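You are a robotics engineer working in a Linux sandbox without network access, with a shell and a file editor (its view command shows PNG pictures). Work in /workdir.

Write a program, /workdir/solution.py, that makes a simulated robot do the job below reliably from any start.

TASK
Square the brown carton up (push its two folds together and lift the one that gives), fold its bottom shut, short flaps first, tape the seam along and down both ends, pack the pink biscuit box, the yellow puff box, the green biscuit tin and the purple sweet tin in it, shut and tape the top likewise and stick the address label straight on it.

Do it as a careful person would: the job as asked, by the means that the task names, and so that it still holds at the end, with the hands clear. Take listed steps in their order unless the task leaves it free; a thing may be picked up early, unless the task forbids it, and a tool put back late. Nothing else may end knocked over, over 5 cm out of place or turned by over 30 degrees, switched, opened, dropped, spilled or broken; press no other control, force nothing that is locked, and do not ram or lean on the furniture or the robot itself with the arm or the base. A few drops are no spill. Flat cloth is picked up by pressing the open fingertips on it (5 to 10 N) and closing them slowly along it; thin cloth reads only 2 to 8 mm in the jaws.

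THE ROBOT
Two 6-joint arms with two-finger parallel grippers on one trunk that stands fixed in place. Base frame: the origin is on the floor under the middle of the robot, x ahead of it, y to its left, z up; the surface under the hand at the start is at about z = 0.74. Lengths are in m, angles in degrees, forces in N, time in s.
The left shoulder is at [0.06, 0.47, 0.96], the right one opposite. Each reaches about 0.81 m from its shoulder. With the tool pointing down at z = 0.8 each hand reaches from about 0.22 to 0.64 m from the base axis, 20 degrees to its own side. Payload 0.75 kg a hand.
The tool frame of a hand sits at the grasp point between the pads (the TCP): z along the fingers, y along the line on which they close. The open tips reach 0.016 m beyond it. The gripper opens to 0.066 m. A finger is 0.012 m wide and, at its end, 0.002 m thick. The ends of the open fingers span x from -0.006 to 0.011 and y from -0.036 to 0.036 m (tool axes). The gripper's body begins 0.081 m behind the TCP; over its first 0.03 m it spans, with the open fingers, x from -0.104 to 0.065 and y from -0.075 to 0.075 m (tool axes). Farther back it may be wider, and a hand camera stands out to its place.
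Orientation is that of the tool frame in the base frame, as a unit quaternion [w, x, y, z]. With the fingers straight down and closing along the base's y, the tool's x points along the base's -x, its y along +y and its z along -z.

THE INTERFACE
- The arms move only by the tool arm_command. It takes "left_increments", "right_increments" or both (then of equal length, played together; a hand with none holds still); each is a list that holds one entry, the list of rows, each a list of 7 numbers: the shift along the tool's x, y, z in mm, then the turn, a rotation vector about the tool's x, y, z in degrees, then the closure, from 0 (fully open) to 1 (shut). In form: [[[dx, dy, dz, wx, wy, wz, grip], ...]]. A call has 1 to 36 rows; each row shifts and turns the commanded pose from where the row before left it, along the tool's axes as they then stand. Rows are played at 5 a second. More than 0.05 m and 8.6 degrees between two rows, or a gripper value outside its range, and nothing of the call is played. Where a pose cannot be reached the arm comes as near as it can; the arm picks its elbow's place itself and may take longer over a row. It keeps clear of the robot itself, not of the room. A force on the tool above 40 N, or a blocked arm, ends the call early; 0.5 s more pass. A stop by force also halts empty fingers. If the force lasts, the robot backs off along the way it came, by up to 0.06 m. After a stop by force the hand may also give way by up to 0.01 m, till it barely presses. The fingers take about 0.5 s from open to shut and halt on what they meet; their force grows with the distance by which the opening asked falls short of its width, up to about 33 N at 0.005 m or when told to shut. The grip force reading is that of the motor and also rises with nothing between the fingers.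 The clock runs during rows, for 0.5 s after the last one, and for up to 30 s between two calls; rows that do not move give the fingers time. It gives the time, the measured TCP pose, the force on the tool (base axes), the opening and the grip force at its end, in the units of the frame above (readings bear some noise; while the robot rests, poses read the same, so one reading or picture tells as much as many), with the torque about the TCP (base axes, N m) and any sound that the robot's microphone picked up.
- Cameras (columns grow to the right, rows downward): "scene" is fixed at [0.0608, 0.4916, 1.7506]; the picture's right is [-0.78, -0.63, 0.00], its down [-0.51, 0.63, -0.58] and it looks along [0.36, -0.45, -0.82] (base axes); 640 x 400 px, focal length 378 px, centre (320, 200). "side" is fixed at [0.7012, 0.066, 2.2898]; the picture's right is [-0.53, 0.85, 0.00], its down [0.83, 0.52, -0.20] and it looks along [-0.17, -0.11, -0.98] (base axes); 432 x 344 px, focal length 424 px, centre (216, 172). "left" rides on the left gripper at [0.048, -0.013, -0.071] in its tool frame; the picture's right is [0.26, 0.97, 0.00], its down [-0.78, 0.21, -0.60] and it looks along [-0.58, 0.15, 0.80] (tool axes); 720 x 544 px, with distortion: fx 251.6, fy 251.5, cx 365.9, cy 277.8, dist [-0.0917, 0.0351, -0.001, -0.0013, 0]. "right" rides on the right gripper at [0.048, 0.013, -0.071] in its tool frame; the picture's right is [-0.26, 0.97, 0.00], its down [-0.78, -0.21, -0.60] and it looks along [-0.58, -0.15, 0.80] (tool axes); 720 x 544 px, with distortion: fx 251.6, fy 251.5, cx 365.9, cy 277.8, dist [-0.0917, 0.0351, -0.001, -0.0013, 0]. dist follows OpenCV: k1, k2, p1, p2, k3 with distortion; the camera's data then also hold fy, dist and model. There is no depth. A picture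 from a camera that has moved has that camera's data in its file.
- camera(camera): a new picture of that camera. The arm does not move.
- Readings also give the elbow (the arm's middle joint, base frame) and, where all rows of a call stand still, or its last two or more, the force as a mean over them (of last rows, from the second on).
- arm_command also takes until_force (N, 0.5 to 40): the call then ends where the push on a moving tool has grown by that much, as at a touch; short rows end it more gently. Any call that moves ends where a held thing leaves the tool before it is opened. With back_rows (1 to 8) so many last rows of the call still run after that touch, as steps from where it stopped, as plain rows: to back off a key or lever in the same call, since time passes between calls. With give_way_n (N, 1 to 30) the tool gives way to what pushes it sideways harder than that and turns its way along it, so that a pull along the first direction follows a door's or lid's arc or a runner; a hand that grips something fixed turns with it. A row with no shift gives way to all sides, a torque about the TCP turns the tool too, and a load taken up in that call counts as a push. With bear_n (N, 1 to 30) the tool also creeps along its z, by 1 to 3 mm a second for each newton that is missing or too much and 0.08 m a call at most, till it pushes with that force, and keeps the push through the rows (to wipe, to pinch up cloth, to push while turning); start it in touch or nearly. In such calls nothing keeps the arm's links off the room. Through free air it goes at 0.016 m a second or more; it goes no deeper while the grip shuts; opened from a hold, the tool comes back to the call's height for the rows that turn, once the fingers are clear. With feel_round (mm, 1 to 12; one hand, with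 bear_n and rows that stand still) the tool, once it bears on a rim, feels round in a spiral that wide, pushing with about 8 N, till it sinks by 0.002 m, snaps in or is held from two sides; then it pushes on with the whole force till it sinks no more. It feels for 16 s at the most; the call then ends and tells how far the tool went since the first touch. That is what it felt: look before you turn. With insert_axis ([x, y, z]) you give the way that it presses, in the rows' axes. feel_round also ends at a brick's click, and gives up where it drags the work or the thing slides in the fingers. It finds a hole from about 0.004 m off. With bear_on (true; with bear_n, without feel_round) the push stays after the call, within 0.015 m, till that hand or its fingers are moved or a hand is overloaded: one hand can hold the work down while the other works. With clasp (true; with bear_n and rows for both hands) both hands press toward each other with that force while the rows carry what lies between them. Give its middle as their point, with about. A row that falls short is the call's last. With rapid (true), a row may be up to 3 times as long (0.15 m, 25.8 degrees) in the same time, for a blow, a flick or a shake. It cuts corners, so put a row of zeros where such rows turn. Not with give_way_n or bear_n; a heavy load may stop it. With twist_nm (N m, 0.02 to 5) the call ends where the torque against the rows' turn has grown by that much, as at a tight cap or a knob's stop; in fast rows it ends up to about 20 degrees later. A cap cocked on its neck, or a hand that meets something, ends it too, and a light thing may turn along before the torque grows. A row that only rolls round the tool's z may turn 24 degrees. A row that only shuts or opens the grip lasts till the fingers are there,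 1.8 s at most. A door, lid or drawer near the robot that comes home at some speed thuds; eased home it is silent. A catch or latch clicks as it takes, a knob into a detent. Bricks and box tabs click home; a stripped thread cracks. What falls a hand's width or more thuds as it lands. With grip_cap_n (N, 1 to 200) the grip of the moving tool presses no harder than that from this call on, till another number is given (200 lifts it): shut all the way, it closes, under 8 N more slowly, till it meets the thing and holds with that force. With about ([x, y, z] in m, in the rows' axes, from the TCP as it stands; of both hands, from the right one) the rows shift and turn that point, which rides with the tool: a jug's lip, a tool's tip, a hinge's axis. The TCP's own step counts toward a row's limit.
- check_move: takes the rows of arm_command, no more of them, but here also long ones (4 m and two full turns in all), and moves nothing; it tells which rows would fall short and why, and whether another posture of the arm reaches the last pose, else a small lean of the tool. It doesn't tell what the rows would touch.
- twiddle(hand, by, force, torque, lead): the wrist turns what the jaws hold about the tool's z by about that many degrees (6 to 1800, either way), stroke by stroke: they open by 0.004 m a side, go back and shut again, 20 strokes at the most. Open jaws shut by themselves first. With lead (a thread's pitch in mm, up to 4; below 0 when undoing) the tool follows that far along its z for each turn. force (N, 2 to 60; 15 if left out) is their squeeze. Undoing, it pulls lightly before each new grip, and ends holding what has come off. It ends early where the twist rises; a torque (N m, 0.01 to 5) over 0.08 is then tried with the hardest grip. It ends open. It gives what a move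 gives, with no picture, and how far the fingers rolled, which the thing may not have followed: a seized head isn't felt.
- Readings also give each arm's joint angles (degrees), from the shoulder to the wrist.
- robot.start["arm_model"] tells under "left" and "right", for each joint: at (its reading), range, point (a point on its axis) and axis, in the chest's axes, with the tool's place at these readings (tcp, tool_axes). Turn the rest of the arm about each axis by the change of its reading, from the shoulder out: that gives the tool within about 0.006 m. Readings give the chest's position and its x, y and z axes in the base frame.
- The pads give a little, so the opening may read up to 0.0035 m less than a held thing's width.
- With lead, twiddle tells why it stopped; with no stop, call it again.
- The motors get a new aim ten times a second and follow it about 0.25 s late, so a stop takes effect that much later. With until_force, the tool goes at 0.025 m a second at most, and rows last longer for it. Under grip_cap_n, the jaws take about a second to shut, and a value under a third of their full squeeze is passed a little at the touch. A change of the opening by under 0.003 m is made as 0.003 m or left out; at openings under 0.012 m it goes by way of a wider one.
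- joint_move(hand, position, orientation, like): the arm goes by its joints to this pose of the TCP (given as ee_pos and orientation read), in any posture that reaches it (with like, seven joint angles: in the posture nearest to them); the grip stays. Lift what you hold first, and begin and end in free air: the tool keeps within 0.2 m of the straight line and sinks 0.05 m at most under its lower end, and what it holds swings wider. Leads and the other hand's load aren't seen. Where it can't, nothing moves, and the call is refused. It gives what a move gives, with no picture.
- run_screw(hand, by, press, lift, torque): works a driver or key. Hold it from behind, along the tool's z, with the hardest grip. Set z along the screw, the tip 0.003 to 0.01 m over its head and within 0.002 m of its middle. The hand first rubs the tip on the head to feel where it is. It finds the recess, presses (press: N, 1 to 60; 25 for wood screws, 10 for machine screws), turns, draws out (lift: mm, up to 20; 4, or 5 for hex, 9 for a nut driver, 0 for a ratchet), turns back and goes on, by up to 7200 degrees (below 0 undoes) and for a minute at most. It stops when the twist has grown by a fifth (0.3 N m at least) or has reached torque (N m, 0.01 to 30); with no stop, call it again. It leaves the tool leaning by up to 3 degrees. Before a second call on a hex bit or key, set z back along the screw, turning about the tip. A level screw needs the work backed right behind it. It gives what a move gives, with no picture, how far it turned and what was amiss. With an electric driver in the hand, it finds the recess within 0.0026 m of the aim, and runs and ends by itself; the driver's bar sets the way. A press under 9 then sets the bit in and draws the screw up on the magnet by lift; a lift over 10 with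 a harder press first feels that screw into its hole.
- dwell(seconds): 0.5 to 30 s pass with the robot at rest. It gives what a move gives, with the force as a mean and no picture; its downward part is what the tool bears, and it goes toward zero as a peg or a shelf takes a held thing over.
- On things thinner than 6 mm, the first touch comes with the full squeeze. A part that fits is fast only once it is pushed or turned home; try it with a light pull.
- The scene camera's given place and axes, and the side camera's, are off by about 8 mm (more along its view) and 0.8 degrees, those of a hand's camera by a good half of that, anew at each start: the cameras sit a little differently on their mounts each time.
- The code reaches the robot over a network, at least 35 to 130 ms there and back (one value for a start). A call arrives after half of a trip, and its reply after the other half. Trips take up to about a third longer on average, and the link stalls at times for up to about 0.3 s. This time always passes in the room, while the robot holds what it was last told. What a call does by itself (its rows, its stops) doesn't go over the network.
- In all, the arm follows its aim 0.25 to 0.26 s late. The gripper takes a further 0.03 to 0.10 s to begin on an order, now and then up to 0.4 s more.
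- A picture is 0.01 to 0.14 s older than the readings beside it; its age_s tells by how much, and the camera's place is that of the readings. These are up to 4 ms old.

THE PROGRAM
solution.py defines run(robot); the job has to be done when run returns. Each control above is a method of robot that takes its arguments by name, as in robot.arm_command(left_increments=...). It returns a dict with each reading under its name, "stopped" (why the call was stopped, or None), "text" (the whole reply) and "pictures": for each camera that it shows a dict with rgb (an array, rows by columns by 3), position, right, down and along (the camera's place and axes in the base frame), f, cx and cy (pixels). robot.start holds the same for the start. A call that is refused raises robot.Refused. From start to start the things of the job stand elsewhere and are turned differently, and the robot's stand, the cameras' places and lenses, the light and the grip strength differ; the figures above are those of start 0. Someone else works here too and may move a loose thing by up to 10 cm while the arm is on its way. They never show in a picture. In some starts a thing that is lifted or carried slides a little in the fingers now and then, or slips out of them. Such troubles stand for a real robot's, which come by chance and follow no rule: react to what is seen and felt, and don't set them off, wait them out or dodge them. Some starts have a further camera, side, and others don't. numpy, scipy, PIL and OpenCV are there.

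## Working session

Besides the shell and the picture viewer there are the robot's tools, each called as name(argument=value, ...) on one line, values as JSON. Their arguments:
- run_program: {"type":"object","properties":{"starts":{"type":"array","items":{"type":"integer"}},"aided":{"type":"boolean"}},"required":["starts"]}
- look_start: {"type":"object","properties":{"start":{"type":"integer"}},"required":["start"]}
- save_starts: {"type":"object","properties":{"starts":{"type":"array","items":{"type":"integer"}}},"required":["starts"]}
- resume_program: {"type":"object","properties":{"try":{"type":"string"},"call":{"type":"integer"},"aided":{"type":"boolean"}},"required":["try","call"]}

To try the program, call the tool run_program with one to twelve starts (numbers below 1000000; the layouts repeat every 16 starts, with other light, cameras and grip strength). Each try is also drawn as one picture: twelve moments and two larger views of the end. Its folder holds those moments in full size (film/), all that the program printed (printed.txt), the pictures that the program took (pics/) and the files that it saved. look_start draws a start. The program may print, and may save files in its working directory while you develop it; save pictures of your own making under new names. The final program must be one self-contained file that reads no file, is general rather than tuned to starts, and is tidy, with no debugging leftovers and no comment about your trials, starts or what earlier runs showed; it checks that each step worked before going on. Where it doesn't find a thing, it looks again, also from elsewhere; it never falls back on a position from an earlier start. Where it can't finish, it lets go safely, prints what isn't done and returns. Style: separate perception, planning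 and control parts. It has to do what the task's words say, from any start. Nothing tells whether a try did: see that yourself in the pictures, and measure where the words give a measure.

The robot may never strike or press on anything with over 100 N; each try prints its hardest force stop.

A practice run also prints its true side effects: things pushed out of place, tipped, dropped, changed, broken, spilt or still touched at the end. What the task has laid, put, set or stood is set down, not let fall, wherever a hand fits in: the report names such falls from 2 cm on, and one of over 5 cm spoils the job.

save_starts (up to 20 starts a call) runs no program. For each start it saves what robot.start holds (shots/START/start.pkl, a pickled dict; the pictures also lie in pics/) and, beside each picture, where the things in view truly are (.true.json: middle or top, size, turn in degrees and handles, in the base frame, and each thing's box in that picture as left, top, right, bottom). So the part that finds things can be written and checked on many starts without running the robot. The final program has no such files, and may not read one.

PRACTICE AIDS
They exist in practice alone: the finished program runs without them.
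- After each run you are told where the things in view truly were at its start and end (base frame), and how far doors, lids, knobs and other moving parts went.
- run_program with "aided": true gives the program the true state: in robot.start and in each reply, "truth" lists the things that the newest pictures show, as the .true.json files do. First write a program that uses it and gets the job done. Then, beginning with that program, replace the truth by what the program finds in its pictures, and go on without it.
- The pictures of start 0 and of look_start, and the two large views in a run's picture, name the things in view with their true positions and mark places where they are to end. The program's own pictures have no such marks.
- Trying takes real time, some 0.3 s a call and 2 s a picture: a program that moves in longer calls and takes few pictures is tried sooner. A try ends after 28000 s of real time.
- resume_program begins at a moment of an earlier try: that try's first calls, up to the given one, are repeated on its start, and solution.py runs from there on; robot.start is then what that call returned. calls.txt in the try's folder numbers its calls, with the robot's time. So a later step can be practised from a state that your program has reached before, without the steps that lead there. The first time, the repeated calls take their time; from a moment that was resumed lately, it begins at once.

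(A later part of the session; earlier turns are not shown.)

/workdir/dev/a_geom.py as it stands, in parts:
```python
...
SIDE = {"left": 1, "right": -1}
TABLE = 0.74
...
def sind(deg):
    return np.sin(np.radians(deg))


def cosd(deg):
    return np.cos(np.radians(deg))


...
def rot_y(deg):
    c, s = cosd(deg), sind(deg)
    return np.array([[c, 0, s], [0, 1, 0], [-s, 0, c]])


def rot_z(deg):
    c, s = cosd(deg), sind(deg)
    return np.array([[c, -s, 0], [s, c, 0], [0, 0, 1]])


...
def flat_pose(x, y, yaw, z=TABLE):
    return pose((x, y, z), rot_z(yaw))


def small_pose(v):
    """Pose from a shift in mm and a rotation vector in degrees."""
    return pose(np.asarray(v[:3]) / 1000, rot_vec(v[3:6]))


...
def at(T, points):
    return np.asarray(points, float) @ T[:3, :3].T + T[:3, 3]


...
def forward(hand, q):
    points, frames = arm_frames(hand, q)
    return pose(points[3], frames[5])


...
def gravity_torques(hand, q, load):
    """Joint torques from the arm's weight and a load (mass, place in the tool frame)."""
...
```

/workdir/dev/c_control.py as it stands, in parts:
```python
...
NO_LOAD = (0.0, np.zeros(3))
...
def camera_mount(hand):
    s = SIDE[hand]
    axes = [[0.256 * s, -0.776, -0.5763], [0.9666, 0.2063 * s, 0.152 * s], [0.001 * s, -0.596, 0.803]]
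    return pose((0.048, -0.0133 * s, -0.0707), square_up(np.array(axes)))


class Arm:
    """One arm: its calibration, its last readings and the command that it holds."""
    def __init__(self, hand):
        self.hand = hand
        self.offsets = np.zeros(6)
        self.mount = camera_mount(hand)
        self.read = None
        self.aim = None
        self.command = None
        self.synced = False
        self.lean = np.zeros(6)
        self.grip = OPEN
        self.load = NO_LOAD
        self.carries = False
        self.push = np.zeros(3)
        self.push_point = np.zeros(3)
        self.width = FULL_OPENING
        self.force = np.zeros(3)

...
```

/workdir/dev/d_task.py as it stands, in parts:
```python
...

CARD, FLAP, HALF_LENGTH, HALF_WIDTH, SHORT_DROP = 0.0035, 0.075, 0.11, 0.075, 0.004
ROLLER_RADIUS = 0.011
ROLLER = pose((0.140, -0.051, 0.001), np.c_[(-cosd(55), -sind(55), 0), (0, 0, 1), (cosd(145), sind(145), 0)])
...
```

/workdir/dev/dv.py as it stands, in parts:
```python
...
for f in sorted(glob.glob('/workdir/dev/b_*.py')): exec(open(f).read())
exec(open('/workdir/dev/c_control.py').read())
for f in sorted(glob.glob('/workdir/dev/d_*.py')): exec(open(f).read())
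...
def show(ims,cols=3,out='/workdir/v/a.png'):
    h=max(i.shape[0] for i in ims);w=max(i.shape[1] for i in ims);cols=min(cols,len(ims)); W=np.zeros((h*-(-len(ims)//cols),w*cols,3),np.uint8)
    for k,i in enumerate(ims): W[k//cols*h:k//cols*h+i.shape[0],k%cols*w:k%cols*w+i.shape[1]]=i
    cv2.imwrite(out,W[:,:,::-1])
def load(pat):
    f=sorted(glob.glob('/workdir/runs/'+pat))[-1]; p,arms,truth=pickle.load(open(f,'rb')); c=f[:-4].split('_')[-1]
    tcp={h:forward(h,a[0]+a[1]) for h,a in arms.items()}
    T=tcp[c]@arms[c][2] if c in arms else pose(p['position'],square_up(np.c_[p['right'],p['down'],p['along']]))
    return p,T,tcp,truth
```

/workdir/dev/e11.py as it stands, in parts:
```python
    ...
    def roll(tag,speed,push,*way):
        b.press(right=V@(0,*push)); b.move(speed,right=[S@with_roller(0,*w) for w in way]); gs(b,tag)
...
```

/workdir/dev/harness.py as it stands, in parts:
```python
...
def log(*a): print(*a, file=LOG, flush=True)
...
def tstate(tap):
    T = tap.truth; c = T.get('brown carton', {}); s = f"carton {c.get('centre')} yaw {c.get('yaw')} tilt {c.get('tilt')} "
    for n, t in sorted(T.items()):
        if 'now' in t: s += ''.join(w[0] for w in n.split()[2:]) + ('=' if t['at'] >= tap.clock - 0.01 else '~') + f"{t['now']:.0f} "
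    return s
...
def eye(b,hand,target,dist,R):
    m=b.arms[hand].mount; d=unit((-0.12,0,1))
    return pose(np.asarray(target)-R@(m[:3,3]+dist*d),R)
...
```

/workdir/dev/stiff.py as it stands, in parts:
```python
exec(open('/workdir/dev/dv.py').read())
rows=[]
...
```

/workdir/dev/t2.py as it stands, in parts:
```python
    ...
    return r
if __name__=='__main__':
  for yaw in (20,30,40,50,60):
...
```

View /workdir/v/a.png

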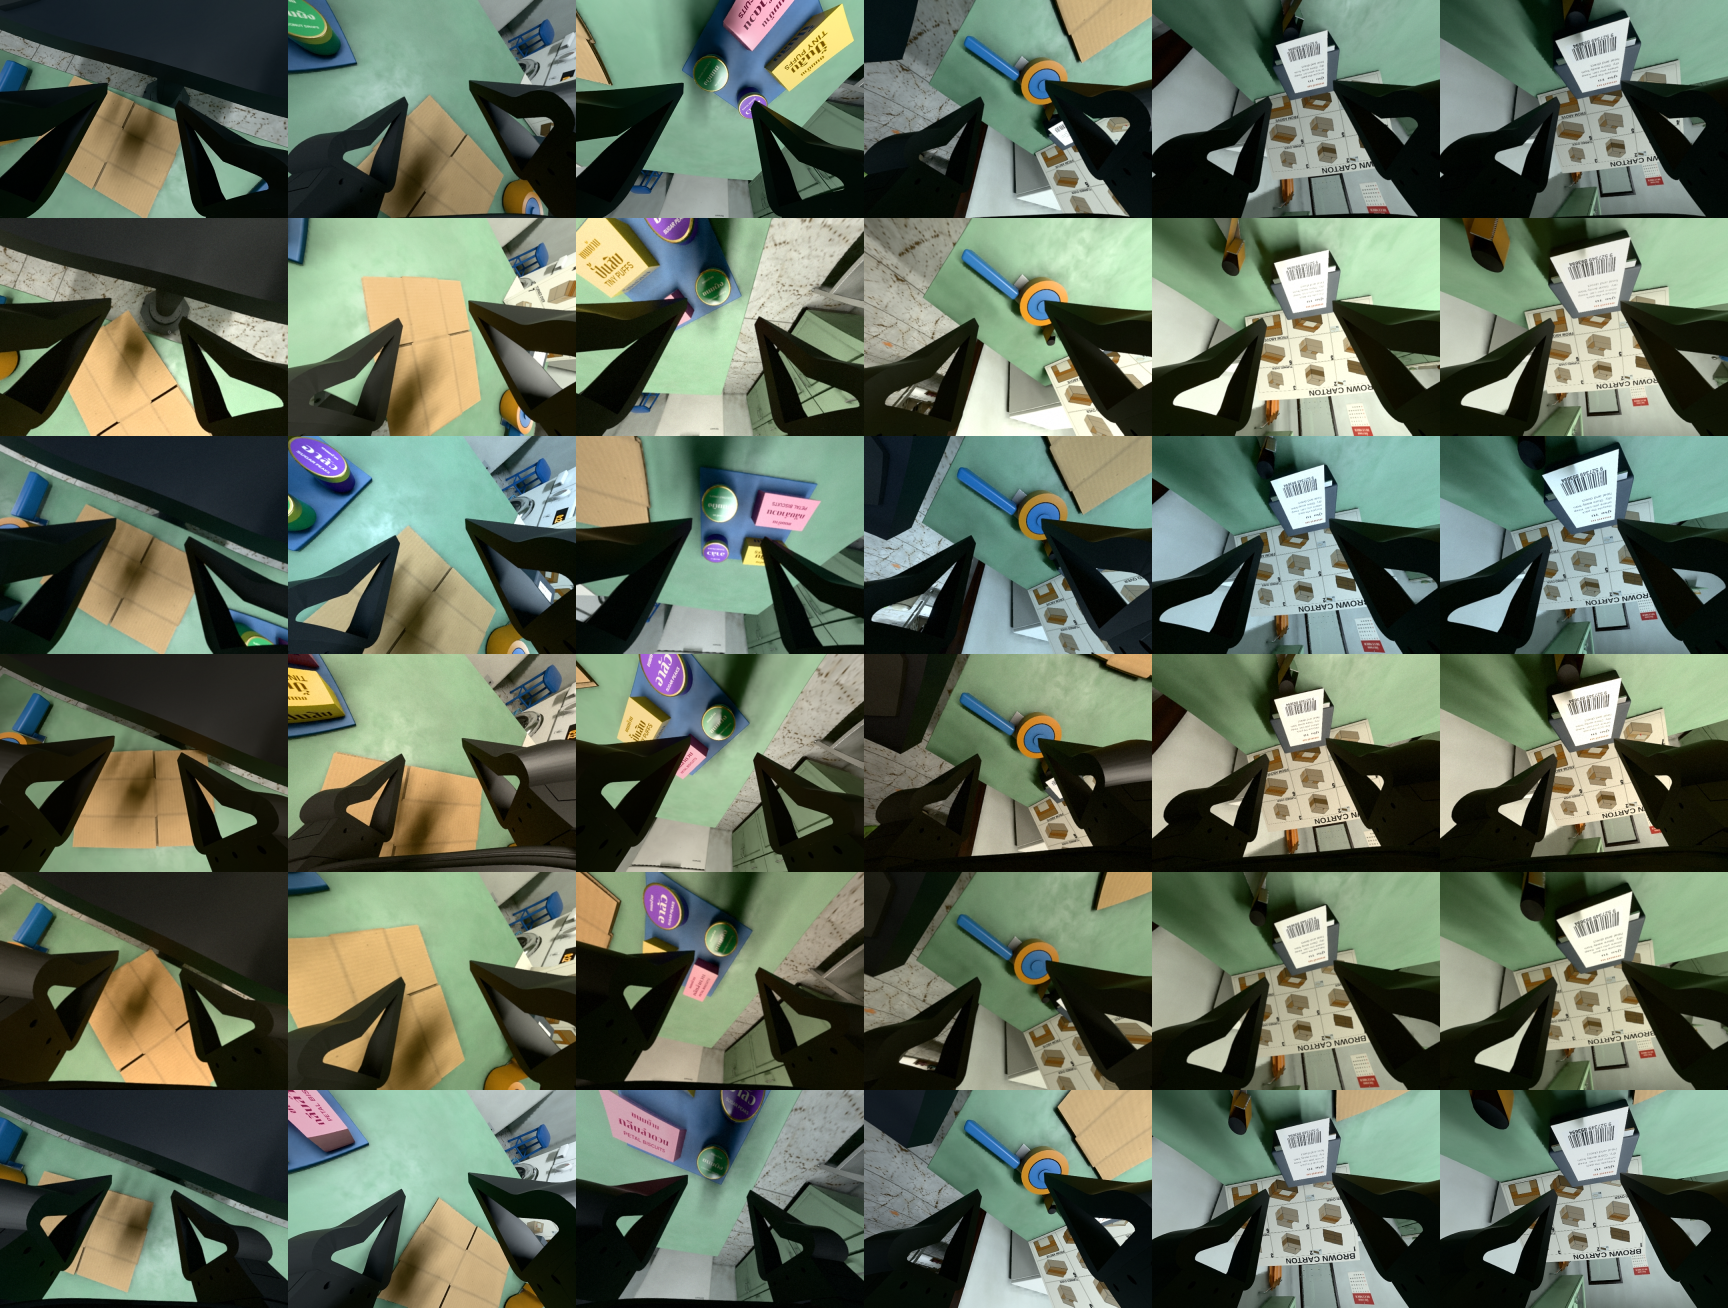

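```bash
cd /workdir/dev; cat > b_vision.py <<'EOF'


# ======================================================================
# Perception
# ======================================================================

CARD, FLAP, HALF_LENGTH, HALF_WIDTH, HALF_HEIGHT, SHORT_DROP = 0.0035, 0.075, 0.11, 0.075, 0.048, 0.004
BOX_SIZE, TIN_SIZE, BOARD = (0.09, 0.052, 0.036), (0.056, 0.056, 0.037), 0.008
LABEL_SIZE, FEEDER_TOP = (0.114, 0.076, 0.0004), TABLE + 0.075
GUN_MIDDLE = TABLE + 0.029
TABLE_TINT = np.array([-0.22, -0.2])      # log(red / green) and log(blue / green) in white light
CORNERS = np.array([(x, y, z) for x in (-1, 1) for y in (-1, 1) for z in (-1, 1)], float)
RING = np.array([(cosd(a), sind(a), z) for z in (-1, 1) for a in range(0, 360, 15)])


def ramp(value, width):
    return np.clip(value / width, -1, 1)


class View:
    """A hand camera's picture, freed of distortion, with the joint readings that place it."""

    def __init__(self, picture, arm):
        self.arm, self.read = arm, arm.read.copy()
        self.focal = np.array([picture["f"], picture["fy"]])
        self.centre = np.array([picture["cx"], picture["cy"]])
        lens = np.c_[np.r_[np.diag(self.focal), [[0, 0]]], np.r_[self.centre, 1]]
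        rgb = cv2.undistort(np.ascontiguousarray(picture["rgb"]), lens, np.asarray(picture["dist"], float))
        rgb = cv2.GaussianBlur(rgb.astype(np.float32), (0, 0), 0.8) + 6
        self.light = rgb.mean(axis=2)
        self.raw_tint = np.log(rgb[..., ::2] / rgb[..., 1:2])

    @property
    def pose(self):
        return forward(self.arm.hand, self.read + self.arm.offsets) @ self.arm.mount

    @property
    def tint(self):
        return np.moveaxis(self.raw_tint - self.arm.cast.astype(np.float32), 2, 0)

    @property
    def lit(self):
        return np.clip((self.light - 24) / 22, 0, 1) * ~self.arm.blind

    def project(self, points, camera=None):
        camera = self.pose if camera is None else camera
        local = (points - camera[:3, 3]) @ camera[:3, :3]
        return self.centre + self.focal * local[..., :2] / np.maximum(local[..., 2:], 0.02)

    def at_height(self, pixel, z):
        ray = self.pose[:3, :3] @ np.r_[(pixel - self.centre) / self.focal, 1]
        return self.pose[:3, 3] + ray * (z - self.pose[2, 3]) / min(ray[2], -0.05)


def sample(image, pixels):
    return map_coordinates(image, [pixels[..., 1], pixels[..., 0]], order=1)


def learn_camera(arm, views):
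    """A camera's colour cast from the table's green, and the part of its picture that the fingers hide."""
    tints = np.vstack([view.raw_tint[::6, ::6][view.light[::6, ::6] > 80] for view in views])
    table = TABLE_TINT
    for width in (0.2, 0.15, 0.1, 0.07, 0.07):
        table = np.median(tints[np.linalg.norm(tints - table, axis=1) < width], axis=0)
    arm.cast = table - TABLE_TINT
    dark = np.percentile([view.light for view in views], 65, axis=0) < 50
    arm.blind = cv2.dilate(cv2.morphologyEx(dark.astype(np.uint8), cv2.MORPH_OPEN, np.ones((5, 5))), np.ones((9, 9))) > 0


# Colour evidence: +1 on the thing, -1 on its surroundings, 0 where the picture doesn't tell.

def warm(view):
    return ramp(view.tint[0] + 0.01, 0.12) * view.lit


def block(T, size):
    return at(T, CORNERS * size / 2)


def drum(T, size):
    return at(T, RING * size / 2)


class Carton:
    """The carton's place, its shear, and the angles of its upper flaps: near, far, left and right."""

    def __init__(self, stance, x, y, yaw, shear, flaps=(0, 0, 0, 0)):
        self.stance, self.x, self.y, self.yaw, self.shear = stance, x, y, yaw, shear
        self.flaps = np.array(flaps, float)

    @property
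    def numbers(self):
        return np.r_[self.x, self.y, self.yaw, self.shear, self.flaps]

    def like(self, numbers):
        return Carton(self.stance, *numbers[:4], numbers[4:8])

    @property
    def middle(self):
        """Frame in the middle of the walls: y along the long ones, z toward the upper opening."""
        if self.stance == "lying":
            return pose((self.x, self.y, TABLE + CARD + HALF_WIDTH * cosd(self.shear)), rot_z(self.yaw) @ rot_y(-90))
        legs = FLAP + 0.001 if self.stance == "bottom up" else 0.0025
        return flat_pose(self.x, self.y, self.yaw, TABLE + legs + HALF_HEIGHT)

    @property
    def rim(self):
        """Frame in the middle of the upper opening, level with the hinges of the long flaps."""
        return self.middle @ pose(HALF_HEIGHT * Z)

    def solids(self):
        across = np.array([cosd(self.shear), -sind(self.shear), 0])
        outward = np.array([-X, X, np.cross(Z, across), np.cross(across, Z)])
        along = np.array([Y, Y, across, across])
        centres = np.array([-HALF_WIDTH * across, HALF_WIDTH * across, HALF_LENGTH * Y, -HALF_LENGTH * Y])
        centres = centres + outward * CARD / 2
        length = np.repeat([HALF_LENGTH, HALF_WIDTH], 2)[:, None]
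        height = np.repeat([HALF_HEIGHT, HALF_HEIGHT - SHORT_DROP], 2)[:, None]
        panels = [(centres, along * length, outward * CARD / 2, height * Z)]
        for end, angles in ((1, self.flaps[:, None]), (-1, np.full((4, 1), 90.0 * (self.stance == "upright")))):
            way, face = end * cosd(angles) * Z - sind(angles) * outward, end * sind(angles) * Z + cosd(angles) * outward
            panels.append((centres + end * height * Z + way * FLAP / 2, along * (length - 0.003), face * CARD / 2,
                           way * FLAP / 2))
        centre, *halves = (np.vstack(part) for part in zip(*panels))
        return list(at(self.middle, centre[:, None] + CORNERS @ np.stack(halves, axis=1)))


def paint(hulls, shape, scale=1.0):
    mask = np.zeros(shape, np.uint8)
    for hull in hulls:
        cv2.fillConvexPoly(mask, np.int32(np.clip(hull * scale, -2000, 2000) * 16), 1, shift=4)
    return mask


def hulls_of(view, solids, camera=None):
    """The picture's pixels of all corners, and for each solid the numbers of the corners on its outline."""
    pixels = view.project(np.vstack(solids), camera)
    starts = np.cumsum([0] + [len(solid) for solid in solids])
    return pixels, [a + cv2.convexHull(np.float32(pixels[a:b]), returnPoints=False)[:, 0]
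                    for a, b in zip(starts, starts[1:])]


class Outline:
    """Points along a model's outline in a view, each matched with the nearest edge of the evidence."""

    def __init__(self, view, evidence, solids, camera, reach):
        pixels, hulls = hulls_of(view, solids, camera)
        first, second = np.concatenate(hulls), np.concatenate([np.roll(hull, -1) for hull in hulls])
        side = pixels[second] - pixels[first]
        length = np.linalg.norm(side, axis=1)
        counts = np.where(length > 3, np.minimum(np.ceil(length / 6), 80), 0).astype(int)
        edge = np.repeat(np.arange(len(first)), counts)
        share = np.concatenate([(np.arange(n) + 0.5) / max(n, 1) for n in counts])[:, None]
        point = pixels[first[edge]] + share * side[edge]
        normal = side[edge, ::-1] * (1, -1) / length[edge, None]
        inside = np.all((point > 8) & (point < np.array(evidence.shape[::-1]) - 8), axis=1)
        free = inside & (sample(paint([pixels[h] for h in hulls], evidence.shape), point + 2 * normal) == 0)
        edge, share, point, normal = edge[free], share[free], point[free], normal[free]

        steps = np.arange(-reach - 4, reach + 5)
        profile = sample(evidence, point[:, None] + steps[:, None] * normal[:, None])
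        count = 2 * reach + 2
        window = [profile[:, k:k + count] for k in range(8)]
        crossing = (window[3] > 0) & (window[4] <= 0) & (sum(window[:3]) > 1.0) & (sum(window[5:]) < -1.0)
        offset = steps[3:3 + count] + window[3] / np.maximum(window[3] - window[4], 1e-6)
        nearest = np.where(crossing, np.abs(offset), np.inf).argmin(axis=1)[:, None]
        found, offset = (np.take_along_axis(a, nearest, 1)[:, 0] for a in (crossing, offset))
        self.agree = int(np.sum(found & (np.abs(offset) < 2.5)))
        self.clash = int(np.sum(~(found & (np.abs(offset) < 2.5))
                                & ((profile[:, reach] < -0.6) | (profile[:, reach + 8] > 0.6))))
        self.first, self.second = first[edge[found]], second[edge[found]]
        self.share, self.normal = share[found], normal[found]
        self.target = point[found] + offset[found, None] * self.normal

    def misses(self, pixels):
        point = pixels[self.first] * (1 - self.share) + pixels[self.second] * self.share
        return np.sum((point - self.target) * self.normal, axis=1)


def fit_outline(views, evidence, shape, start, spread, cameras=None, reaches=(24, 14, 8, 4, 3), prior=None):
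    """The numbers that lay a shape's outline on the edges seen, and how many points agree and clash."""
    start, spread = np.asarray(start, float), np.asarray(spread, float)
    prior = start if prior is None else prior
    free = np.flatnonzero(spread)
    fixed_cameras = [view.pose for view in views]
    cameras = cameras or (lambda numbers: fixed_cameras)

    def numbers_of(steps):
        return prior + np.bincount(free, steps * spread[free], len(start))

    def outlines_of(numbers, reach):
        return [Outline(view, image, shape(numbers), camera, reach)
                for view, image, camera in zip(views, evidence, cameras(numbers))]

    def misses(steps):
        numbers = numbers_of(steps)
        corners = np.vstack(shape(numbers))
        return np.concatenate([outline.misses(view.project(corners, camera))
                               for outline, view, camera in zip(outlines, views, cameras(numbers))])

    steps = (start - prior)[free] / spread[free]
    for reach in reaches:
        outlines, noise = outlines_of(numbers_of(steps), reach), max(1.0, reach / 5)
        for _ in range(3):
            miss = misses(steps)
            slope = np.array([misses(steps + 0.01 * e) - miss for e in np.eye(len(free))]) / 0.01
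            weighted = slope / (noise ** 2 + miss ** 2) / 8
            steps = steps - np.linalg.solve(weighted @ slope.T + np.eye(len(free)), weighted @ miss + steps)
    outlines = outlines_of(numbers_of(steps), 4)
    return numbers_of(steps), sum(o.agree for o in outlines), sum(o.clash for o in outlines)


def best_overlap(views, evidence, shape, candidates, steps):
    """The best of some candidates by how much of the evidence they cover, improved by a pattern search."""
    small = [cv2.resize(image, None, fx=0.25, fy=0.25, interpolation=cv2.INTER_AREA) for image in evidence]
    cameras = [view.pose for view in views]

    def overlap(numbers):
        solids, total = shape(numbers), 0.0
        for view, image, camera in zip(views, small, cameras):
            pixels, hulls = hulls_of(view, solids, camera)
            total += float(np.vdot(image, paint([pixels[h] - 1.5 for h in hulls], image.shape, 0.25)))
        return total

    score, best = max(((overlap(c), np.asarray(c, float)) for c in candidates), key=lambda pair: pair[0])
    for scale in (1.0, 0.5, 0.25):
        for _ in range(12):
            before = score
            for step in (sign * scale * row for row in np.diag(steps) if row.any() for sign in (1, -1)):
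                trial = overlap(best + step)
                if trial > score:
                    score, best = trial, best + step
            if score == before:
                break
    return best
EOF
python3 - <<'EOF'
s=open('/workdir/dev/c_control.py').read()
s=s.replace("        self.read = None\n        self.aim","        self.cast = np.zeros(2)\n        self.blind = np.False_\n        self.read = None\n        self.aim",1)
open('/workdir/dev/c_control.py','w').write(s)
s=open('/workdir/dev/d_task.py').read()
s=s.replace("CARD, FLAP, HALF_LENGTH, HALF_WIDTH, SHORT_DROP = 0.0035, 0.075, 0.11, 0.075, 0.004\n","")
open('/workdir/dev/d_task.py','w').write(s)
EOF
cat >> dv.py <<'EOF'
def mkview(d,arm):
    arm.read=d['read']; v=View(d['picture'],arm); v.d=d; return v
def overlay(v,solids,ev=None,camera=None,scale=0.6):
    p=v.d['picture']; K=np.array([[p['f'],0,p['cx']],[0,p['fy'],p['cy']],[0,0,1]]); im=cv2.undistort(p['rgb'],K,np.array(p['dist']))
    im=(255*(im/255.)**0.75).astype(np.uint8)
    if solids:
        px,hs=hulls_of(v,solids,camera); m=paint([px[h] for h in hs],im.shape[:2]); cs,_=cv2.findContours(m,cv2.RETR_LIST,cv2.CHAIN_APPROX_NONE); cv2.drawContours(im,cs,-1,(255,0,0),1)
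        if ev is not None:
            for t in Outline(v,ev,solids,camera,4).target: cv2.circle(im,tuple(np.int32(t+0.5).tolist()),2,(0,0,255),-1)
    return cv2.resize(im[::-1,::-1],None,fx=scale,fy=scale,interpolation=cv2.INTER_AREA)
def flat_true(t):
    t=t['brown carton']; yaw=t['yaw']+90; c=np.array(t['centre'])-rot_z(yaw)@(0,0.075,0); return Carton('lying',c[0],c[1],yaw,88)
EOF
cat > /tmp/c1.py <<'EOF'
exec(open('/workdir/dev/dv.py').read())
import time
def calib(views,ev,flat,extra=(),fixc=False):
    hands=list(SIDE); n=12+6*len(extra)
    taus=[gravity_torques(v.arm.hand,v.read,NO_LOAD) for v in views]
    def cams(p):
        out=[]
        for v,t in zip(views,taus):
            k=p[8+n*hands.index(v.arm.hand):][:n]; q=v.read+k[:6]
            for i,e in enumerate(extra):
                q=q+k[12+6*i:18+6*i]*{'k':t,'b':np.tanh(t/0.05),'d':v.d['lean'],'g':np.radians(v.read),'s':sind(v.read),'c':cosd(v.read)}[e]
            out.append(forward(v.arm.hand,q)@camera_mount(v.arm.hand)@small_pose(k[6:12]))
        return out
    pri={'k':[.5,.3,.3,1,1,1],'b':[.5]*6,'d':[.3]*6,'g':[1]*6,'s':[1]*6,'c':[1]*6}
    sp=np.r_[1,1,1,2.5,2.5,2.5,3,3,5,.4,.4,.4]
    shape=lambda p:flat.like(p).solids()
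    p0=np.r_[flat.numbers,np.zeros(2*n)]; c=np.r_[0.02,0.02,4,0,0,0,0,0]*(not fixc)
    p,a,cl=fit_outline(views,ev,shape,p0,np.r_[c,np.tile(np.r_[sp,np.zeros(n-12)],2)],cams,(50,36,24,14,8,4))
    p,a,cl=fit_outline(views,ev,shape,p,np.r_[c,np.tile(np.r_[(sp,*[pri[e] for e in extra])],2)],cams,(8,4,3),prior=p0)
    C=cams(p); r=np.concatenate([Outline(v,e,shape(p),c,4).misses(v.project(np.vstack(shape(p)),c)) for v,e,c in zip(views,ev,C)])
    return p,a,cl,r,C,n
if __name__=='__main__':
  for s in (0,4,5,7,9,11):
    D=pickle.load(open(f'/workdir/runs/076_start{s}/data.pkl','rb')); arms={h:Arm(h) for h in SIDE}
    views=[mkview(d,arms[d['hand']]) for d in D if d['tag']=='cal']
    for h in SIDE: learn_camera(arms[h],[v for v in views if v.arm.hand==h])
    ev=[warm(v) for v in views]; flat=flat_true(D[0]['truth'] if 'brown carton' in D[0]['truth'] else D[-1]['truth'])
    for extra in ('','k','b','d','kbd'):
        t0=time.time(); p,a,cl,r,C,n=calib(views,ev,flat,extra)
        print(s,extra.ljust(4),a,cl,'mean %.2f rms %.2f'%(r.mean(),r.std()),'carton err',((p-np.r_[flat.numbers,p[8:]])[:3]*[1000,1000,1]).round(1),round(time.time()-t0,1),*([p[8:20].round(1),p[8+n:20+n].round(1)] if not extra else [p[20:8+n].round(1),p[20+n:].round(1)] if len(extra)==1 else []))
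        if s==5 and not extra: show([overlay(v,flat.like(p).solids(),e,c) for v,e,c in list(zip(views,ev,C))[::4]],4)
EOF
python3 /tmp/c1.py
```

```text
0      4091 12 mean -0.10 rms 0.75 carton err [-3.3 -1.5 -0.3] 2.6 [-0.8  0.1  0.1  2.1  0.6 -4.9  2.3  1.1  5.8  0.2  0.5  0.5] [-0.3  0.2  0.2  0.3  0.8 -1.1 -2.5  6.3 -4.9  0.2 -0.1 -0.1]
0 k    4061 8 mean -0.09 rms 0.72 carton err [-4.2 -2.4 -0.3] 3.0 [ 0.  -0.   0.1 -0.2 -0.2  0.6] [ 0.   0.   0.2  0.2 -0.2 -0.1]
0 b    4072 10 mean -0.08 rms 0.74 carton err [-3.3 -1.5 -0.3] 3.1 [ 0.   0.   0.  -0.   0.   0.2] [ 0.   0.   0.   0.  -0.  -0.1]
0 d    4072 9 mean -0.08 rms 0.73 carton err [-3.4 -2.2 -0.3] 3.0 [-0. -0. -0.  0. -0.  0.] [-0.  -0.  -0.  -0.   0.1  0. ]
0 kbd  4099 11 mean -0.07 rms 0.71 carton err [-4.1 -2.4 -0.3] 4.0
4      3998 57 mean -0.08 rms 0.91 carton err [-4.8 -0.8  0.2] 2.6 [ 0.7  0.4  0.  -1.8  0.2 -5.9  0.5  2.3  6.2 -0.1 -0.1  0.1] [ 0.1  0.1 -0.1 -0.4  1.6 -3.7 -0.4  1.1  4.5 -0.2  0.4  0.2]
4 k    3998 59 mean -0.06 rms 0.89 carton err [-4.8 -0.5  0.4] 3.2 [ 0.   0.   0.1  0.1 -0.1  0.7] [ 0.  -0.   0.   0.3 -0.1 -0.1]
4 b    3980 57 mean -0.08 rms 0.89 carton err [-4.4 -1.3  0.3] 3.2 [0.  0.1 0.  0.1 0.  0.2] [ 0.   0.  -0.   0.  -0.   0.1]
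4 d    3980 68 mean -0.08 rms 0.88 carton err [-4.9 -0.7  0.3] 3.2 [-0.  0. -0.  0. -0. -0.] [-0.   0.   0.1  0.   0.1  0.1]
4 kbd  3975 65 mean -0.05 rms 0.84 carton err [-4.  -0.8  0.3] 3.8
5      3607 29 mean -0.06 rms 0.79 carton err [-0.2 -3.2 -0.3] 2.5 [ 0.2  0.1 -0.3  0.3 -0.6  0.5 -4.8 -0.2  9.  -0.3 -0.2 -0.1] [ 0.2 -0.   0.3 -1.3 -0.   0.4  4.4  1.5  3.5  0.1 -0.2 -0.2]
5 k    3635 30 mean -0.07 rms 0.75 carton err [ 0.1 -3.3 -0.3] 3.0 [ 0.  -0.   0.1 -0.3 -0.2  0.8] [ 0.  -0.   0.2  0.1 -0.1 -0.1]
5 b    3631 29 mean -0.04 rms 0.76 carton err [-0.3 -3.2 -0.3] 2.9 [ 0.  -0.  -0.  -0.   0.   0.3] [ 0.   0.   0.1  0.   0.  -0.1]
5 d    3609 33 mean -0.05 rms 0.76 carton err [-0.3 -3.8 -0.2] 2.9 [-0.   0.   0.   0.  -0.   0.1] [-0.   0.   0.  -0.   0.1 -0. ]
5 kbd  3648 36 mean -0.07 rms 0.66 carton err [-0.8 -4.5 -0.3] 3.8
7      3427 36 mean -0.10 rms 0.76 carton err [ 6.2 -1.4  0.4] 2.6 [-1.  -0.1  0.   2.6 -1.  -0.2 -0.3  1.8  0.7 -0.4  0.3  0.3] [ -0.3   0.3  -0.5   0.2  -0.2   2.3   2.3   3.7 -10.3  -0.    0.1   0.1]
7 k    3414 35 mean -0.09 rms 0.76 carton err [ 6.7 -1.4  0.4] 2.9 [ 0.  -0.   0.1  0.1 -0.1  0.4] [ 0.  -0.  -0.   0.1  0.1  0.1]
7 b    3408 33 mean -0.07 rms 0.76 carton err [ 6.4 -1.6  0.5] 3.1 [ 0.  -0.  -0.  -0.  -0.1  0.2] [ 0.   0.  -0.1  0.   0.   0. ]
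7 d    3428 34 mean -0.07 rms 0.73 carton err [ 6.7 -1.5  0.6] 3.1 [-0.  0.  0.  0.  0.  0.] [-0.   0.   0.   0.   0.   0.1]
7 kbd  3416 32 mean -0.06 rms 0.70 carton err [ 6.7 -2.   0.4] 4.2
9      3710 25 mean -0.08 rms 0.91 carton err [ 4.2 -1.   0.2] 2.5 [-1.4 -0.1  0.4  3.1 -0.7  3.4 -2.4  6.3 -2.  -0.2  0.2  0.1] [-1.5 -0.4  0.2  4.  -0.6 -6.9 -2.  -3.   2.3  0.4  0.  -0.2]
9 k    3730 25 mean -0.10 rms 0.88 carton err [ 2.5 -0.5  0.4] 2.9 [ 0.   0.   0.2  0.2 -0.1  0.6] [ 0.   0.  -0.   0.1  0.  -0.5]
9 b    3695 23 mean -0.07 rms 0.87 carton err [ 4.3 -1.3  0.3] 3.0 [ 0.  -0.1  0.1  0.1  0.   0.3] [ 0.  -0.1  0.   0.  -0.1 -0.2]
9 d    3732 24 mean -0.09 rms 0.82 carton err [ 3.8 -1.3  0.3] 3.0 [-0. -0. -0.  0.  0.  0.] [ 0.   0.  -0.  -0.   0.   0.1]
9 kbd  3749 23 mean -0.09 rms 0.79 carton err [ 3.4 -0.4  0.4] 3.8
11      4438 21 mean -0.07 rms 0.74 carton err [-0.2 -1.  -0.2] 2.5 [-0.3  0.1 -0.2  1.3 -0.1 -0.2  3.4  2.  -8.6 -0.3  0.4  0.2] [ 0.6  0.6 -0.7 -1.7  0.6 -1.8 -0.9  2.2 -1.6 -0.3 -0.1 -0.1]
11 k    4421 21 mean -0.07 rms 0.72 carton err [ 0.5 -1.2 -0.2] 3.0 [ 0.  -0.  -0.  -0.2 -0.3  1. ] [ 0.  -0.   0.  -0.  -0.1 -0.2]
11 b    4450 24 mean -0.06 rms 0.72 carton err [-0.3 -1.  -0.2] 3.0 [ 0.  -0.  -0.  -0.  -0.   0.4] [ 0.   0.1 -0.1 -0.  -0.  -0. ]
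11 d    4395 26 mean -0.07 rms 0.71 carton err [-0.  -2.  -0.2] 2.9 [-0.  0.  0.  0. -0.  0.] [ 0.   0.   0.  -0.   0.1  0. ]
11 kbd  4404 24 mean -0.05 rms 0.69 carton err [-0.3 -2.1 -0.2] 3.8
```

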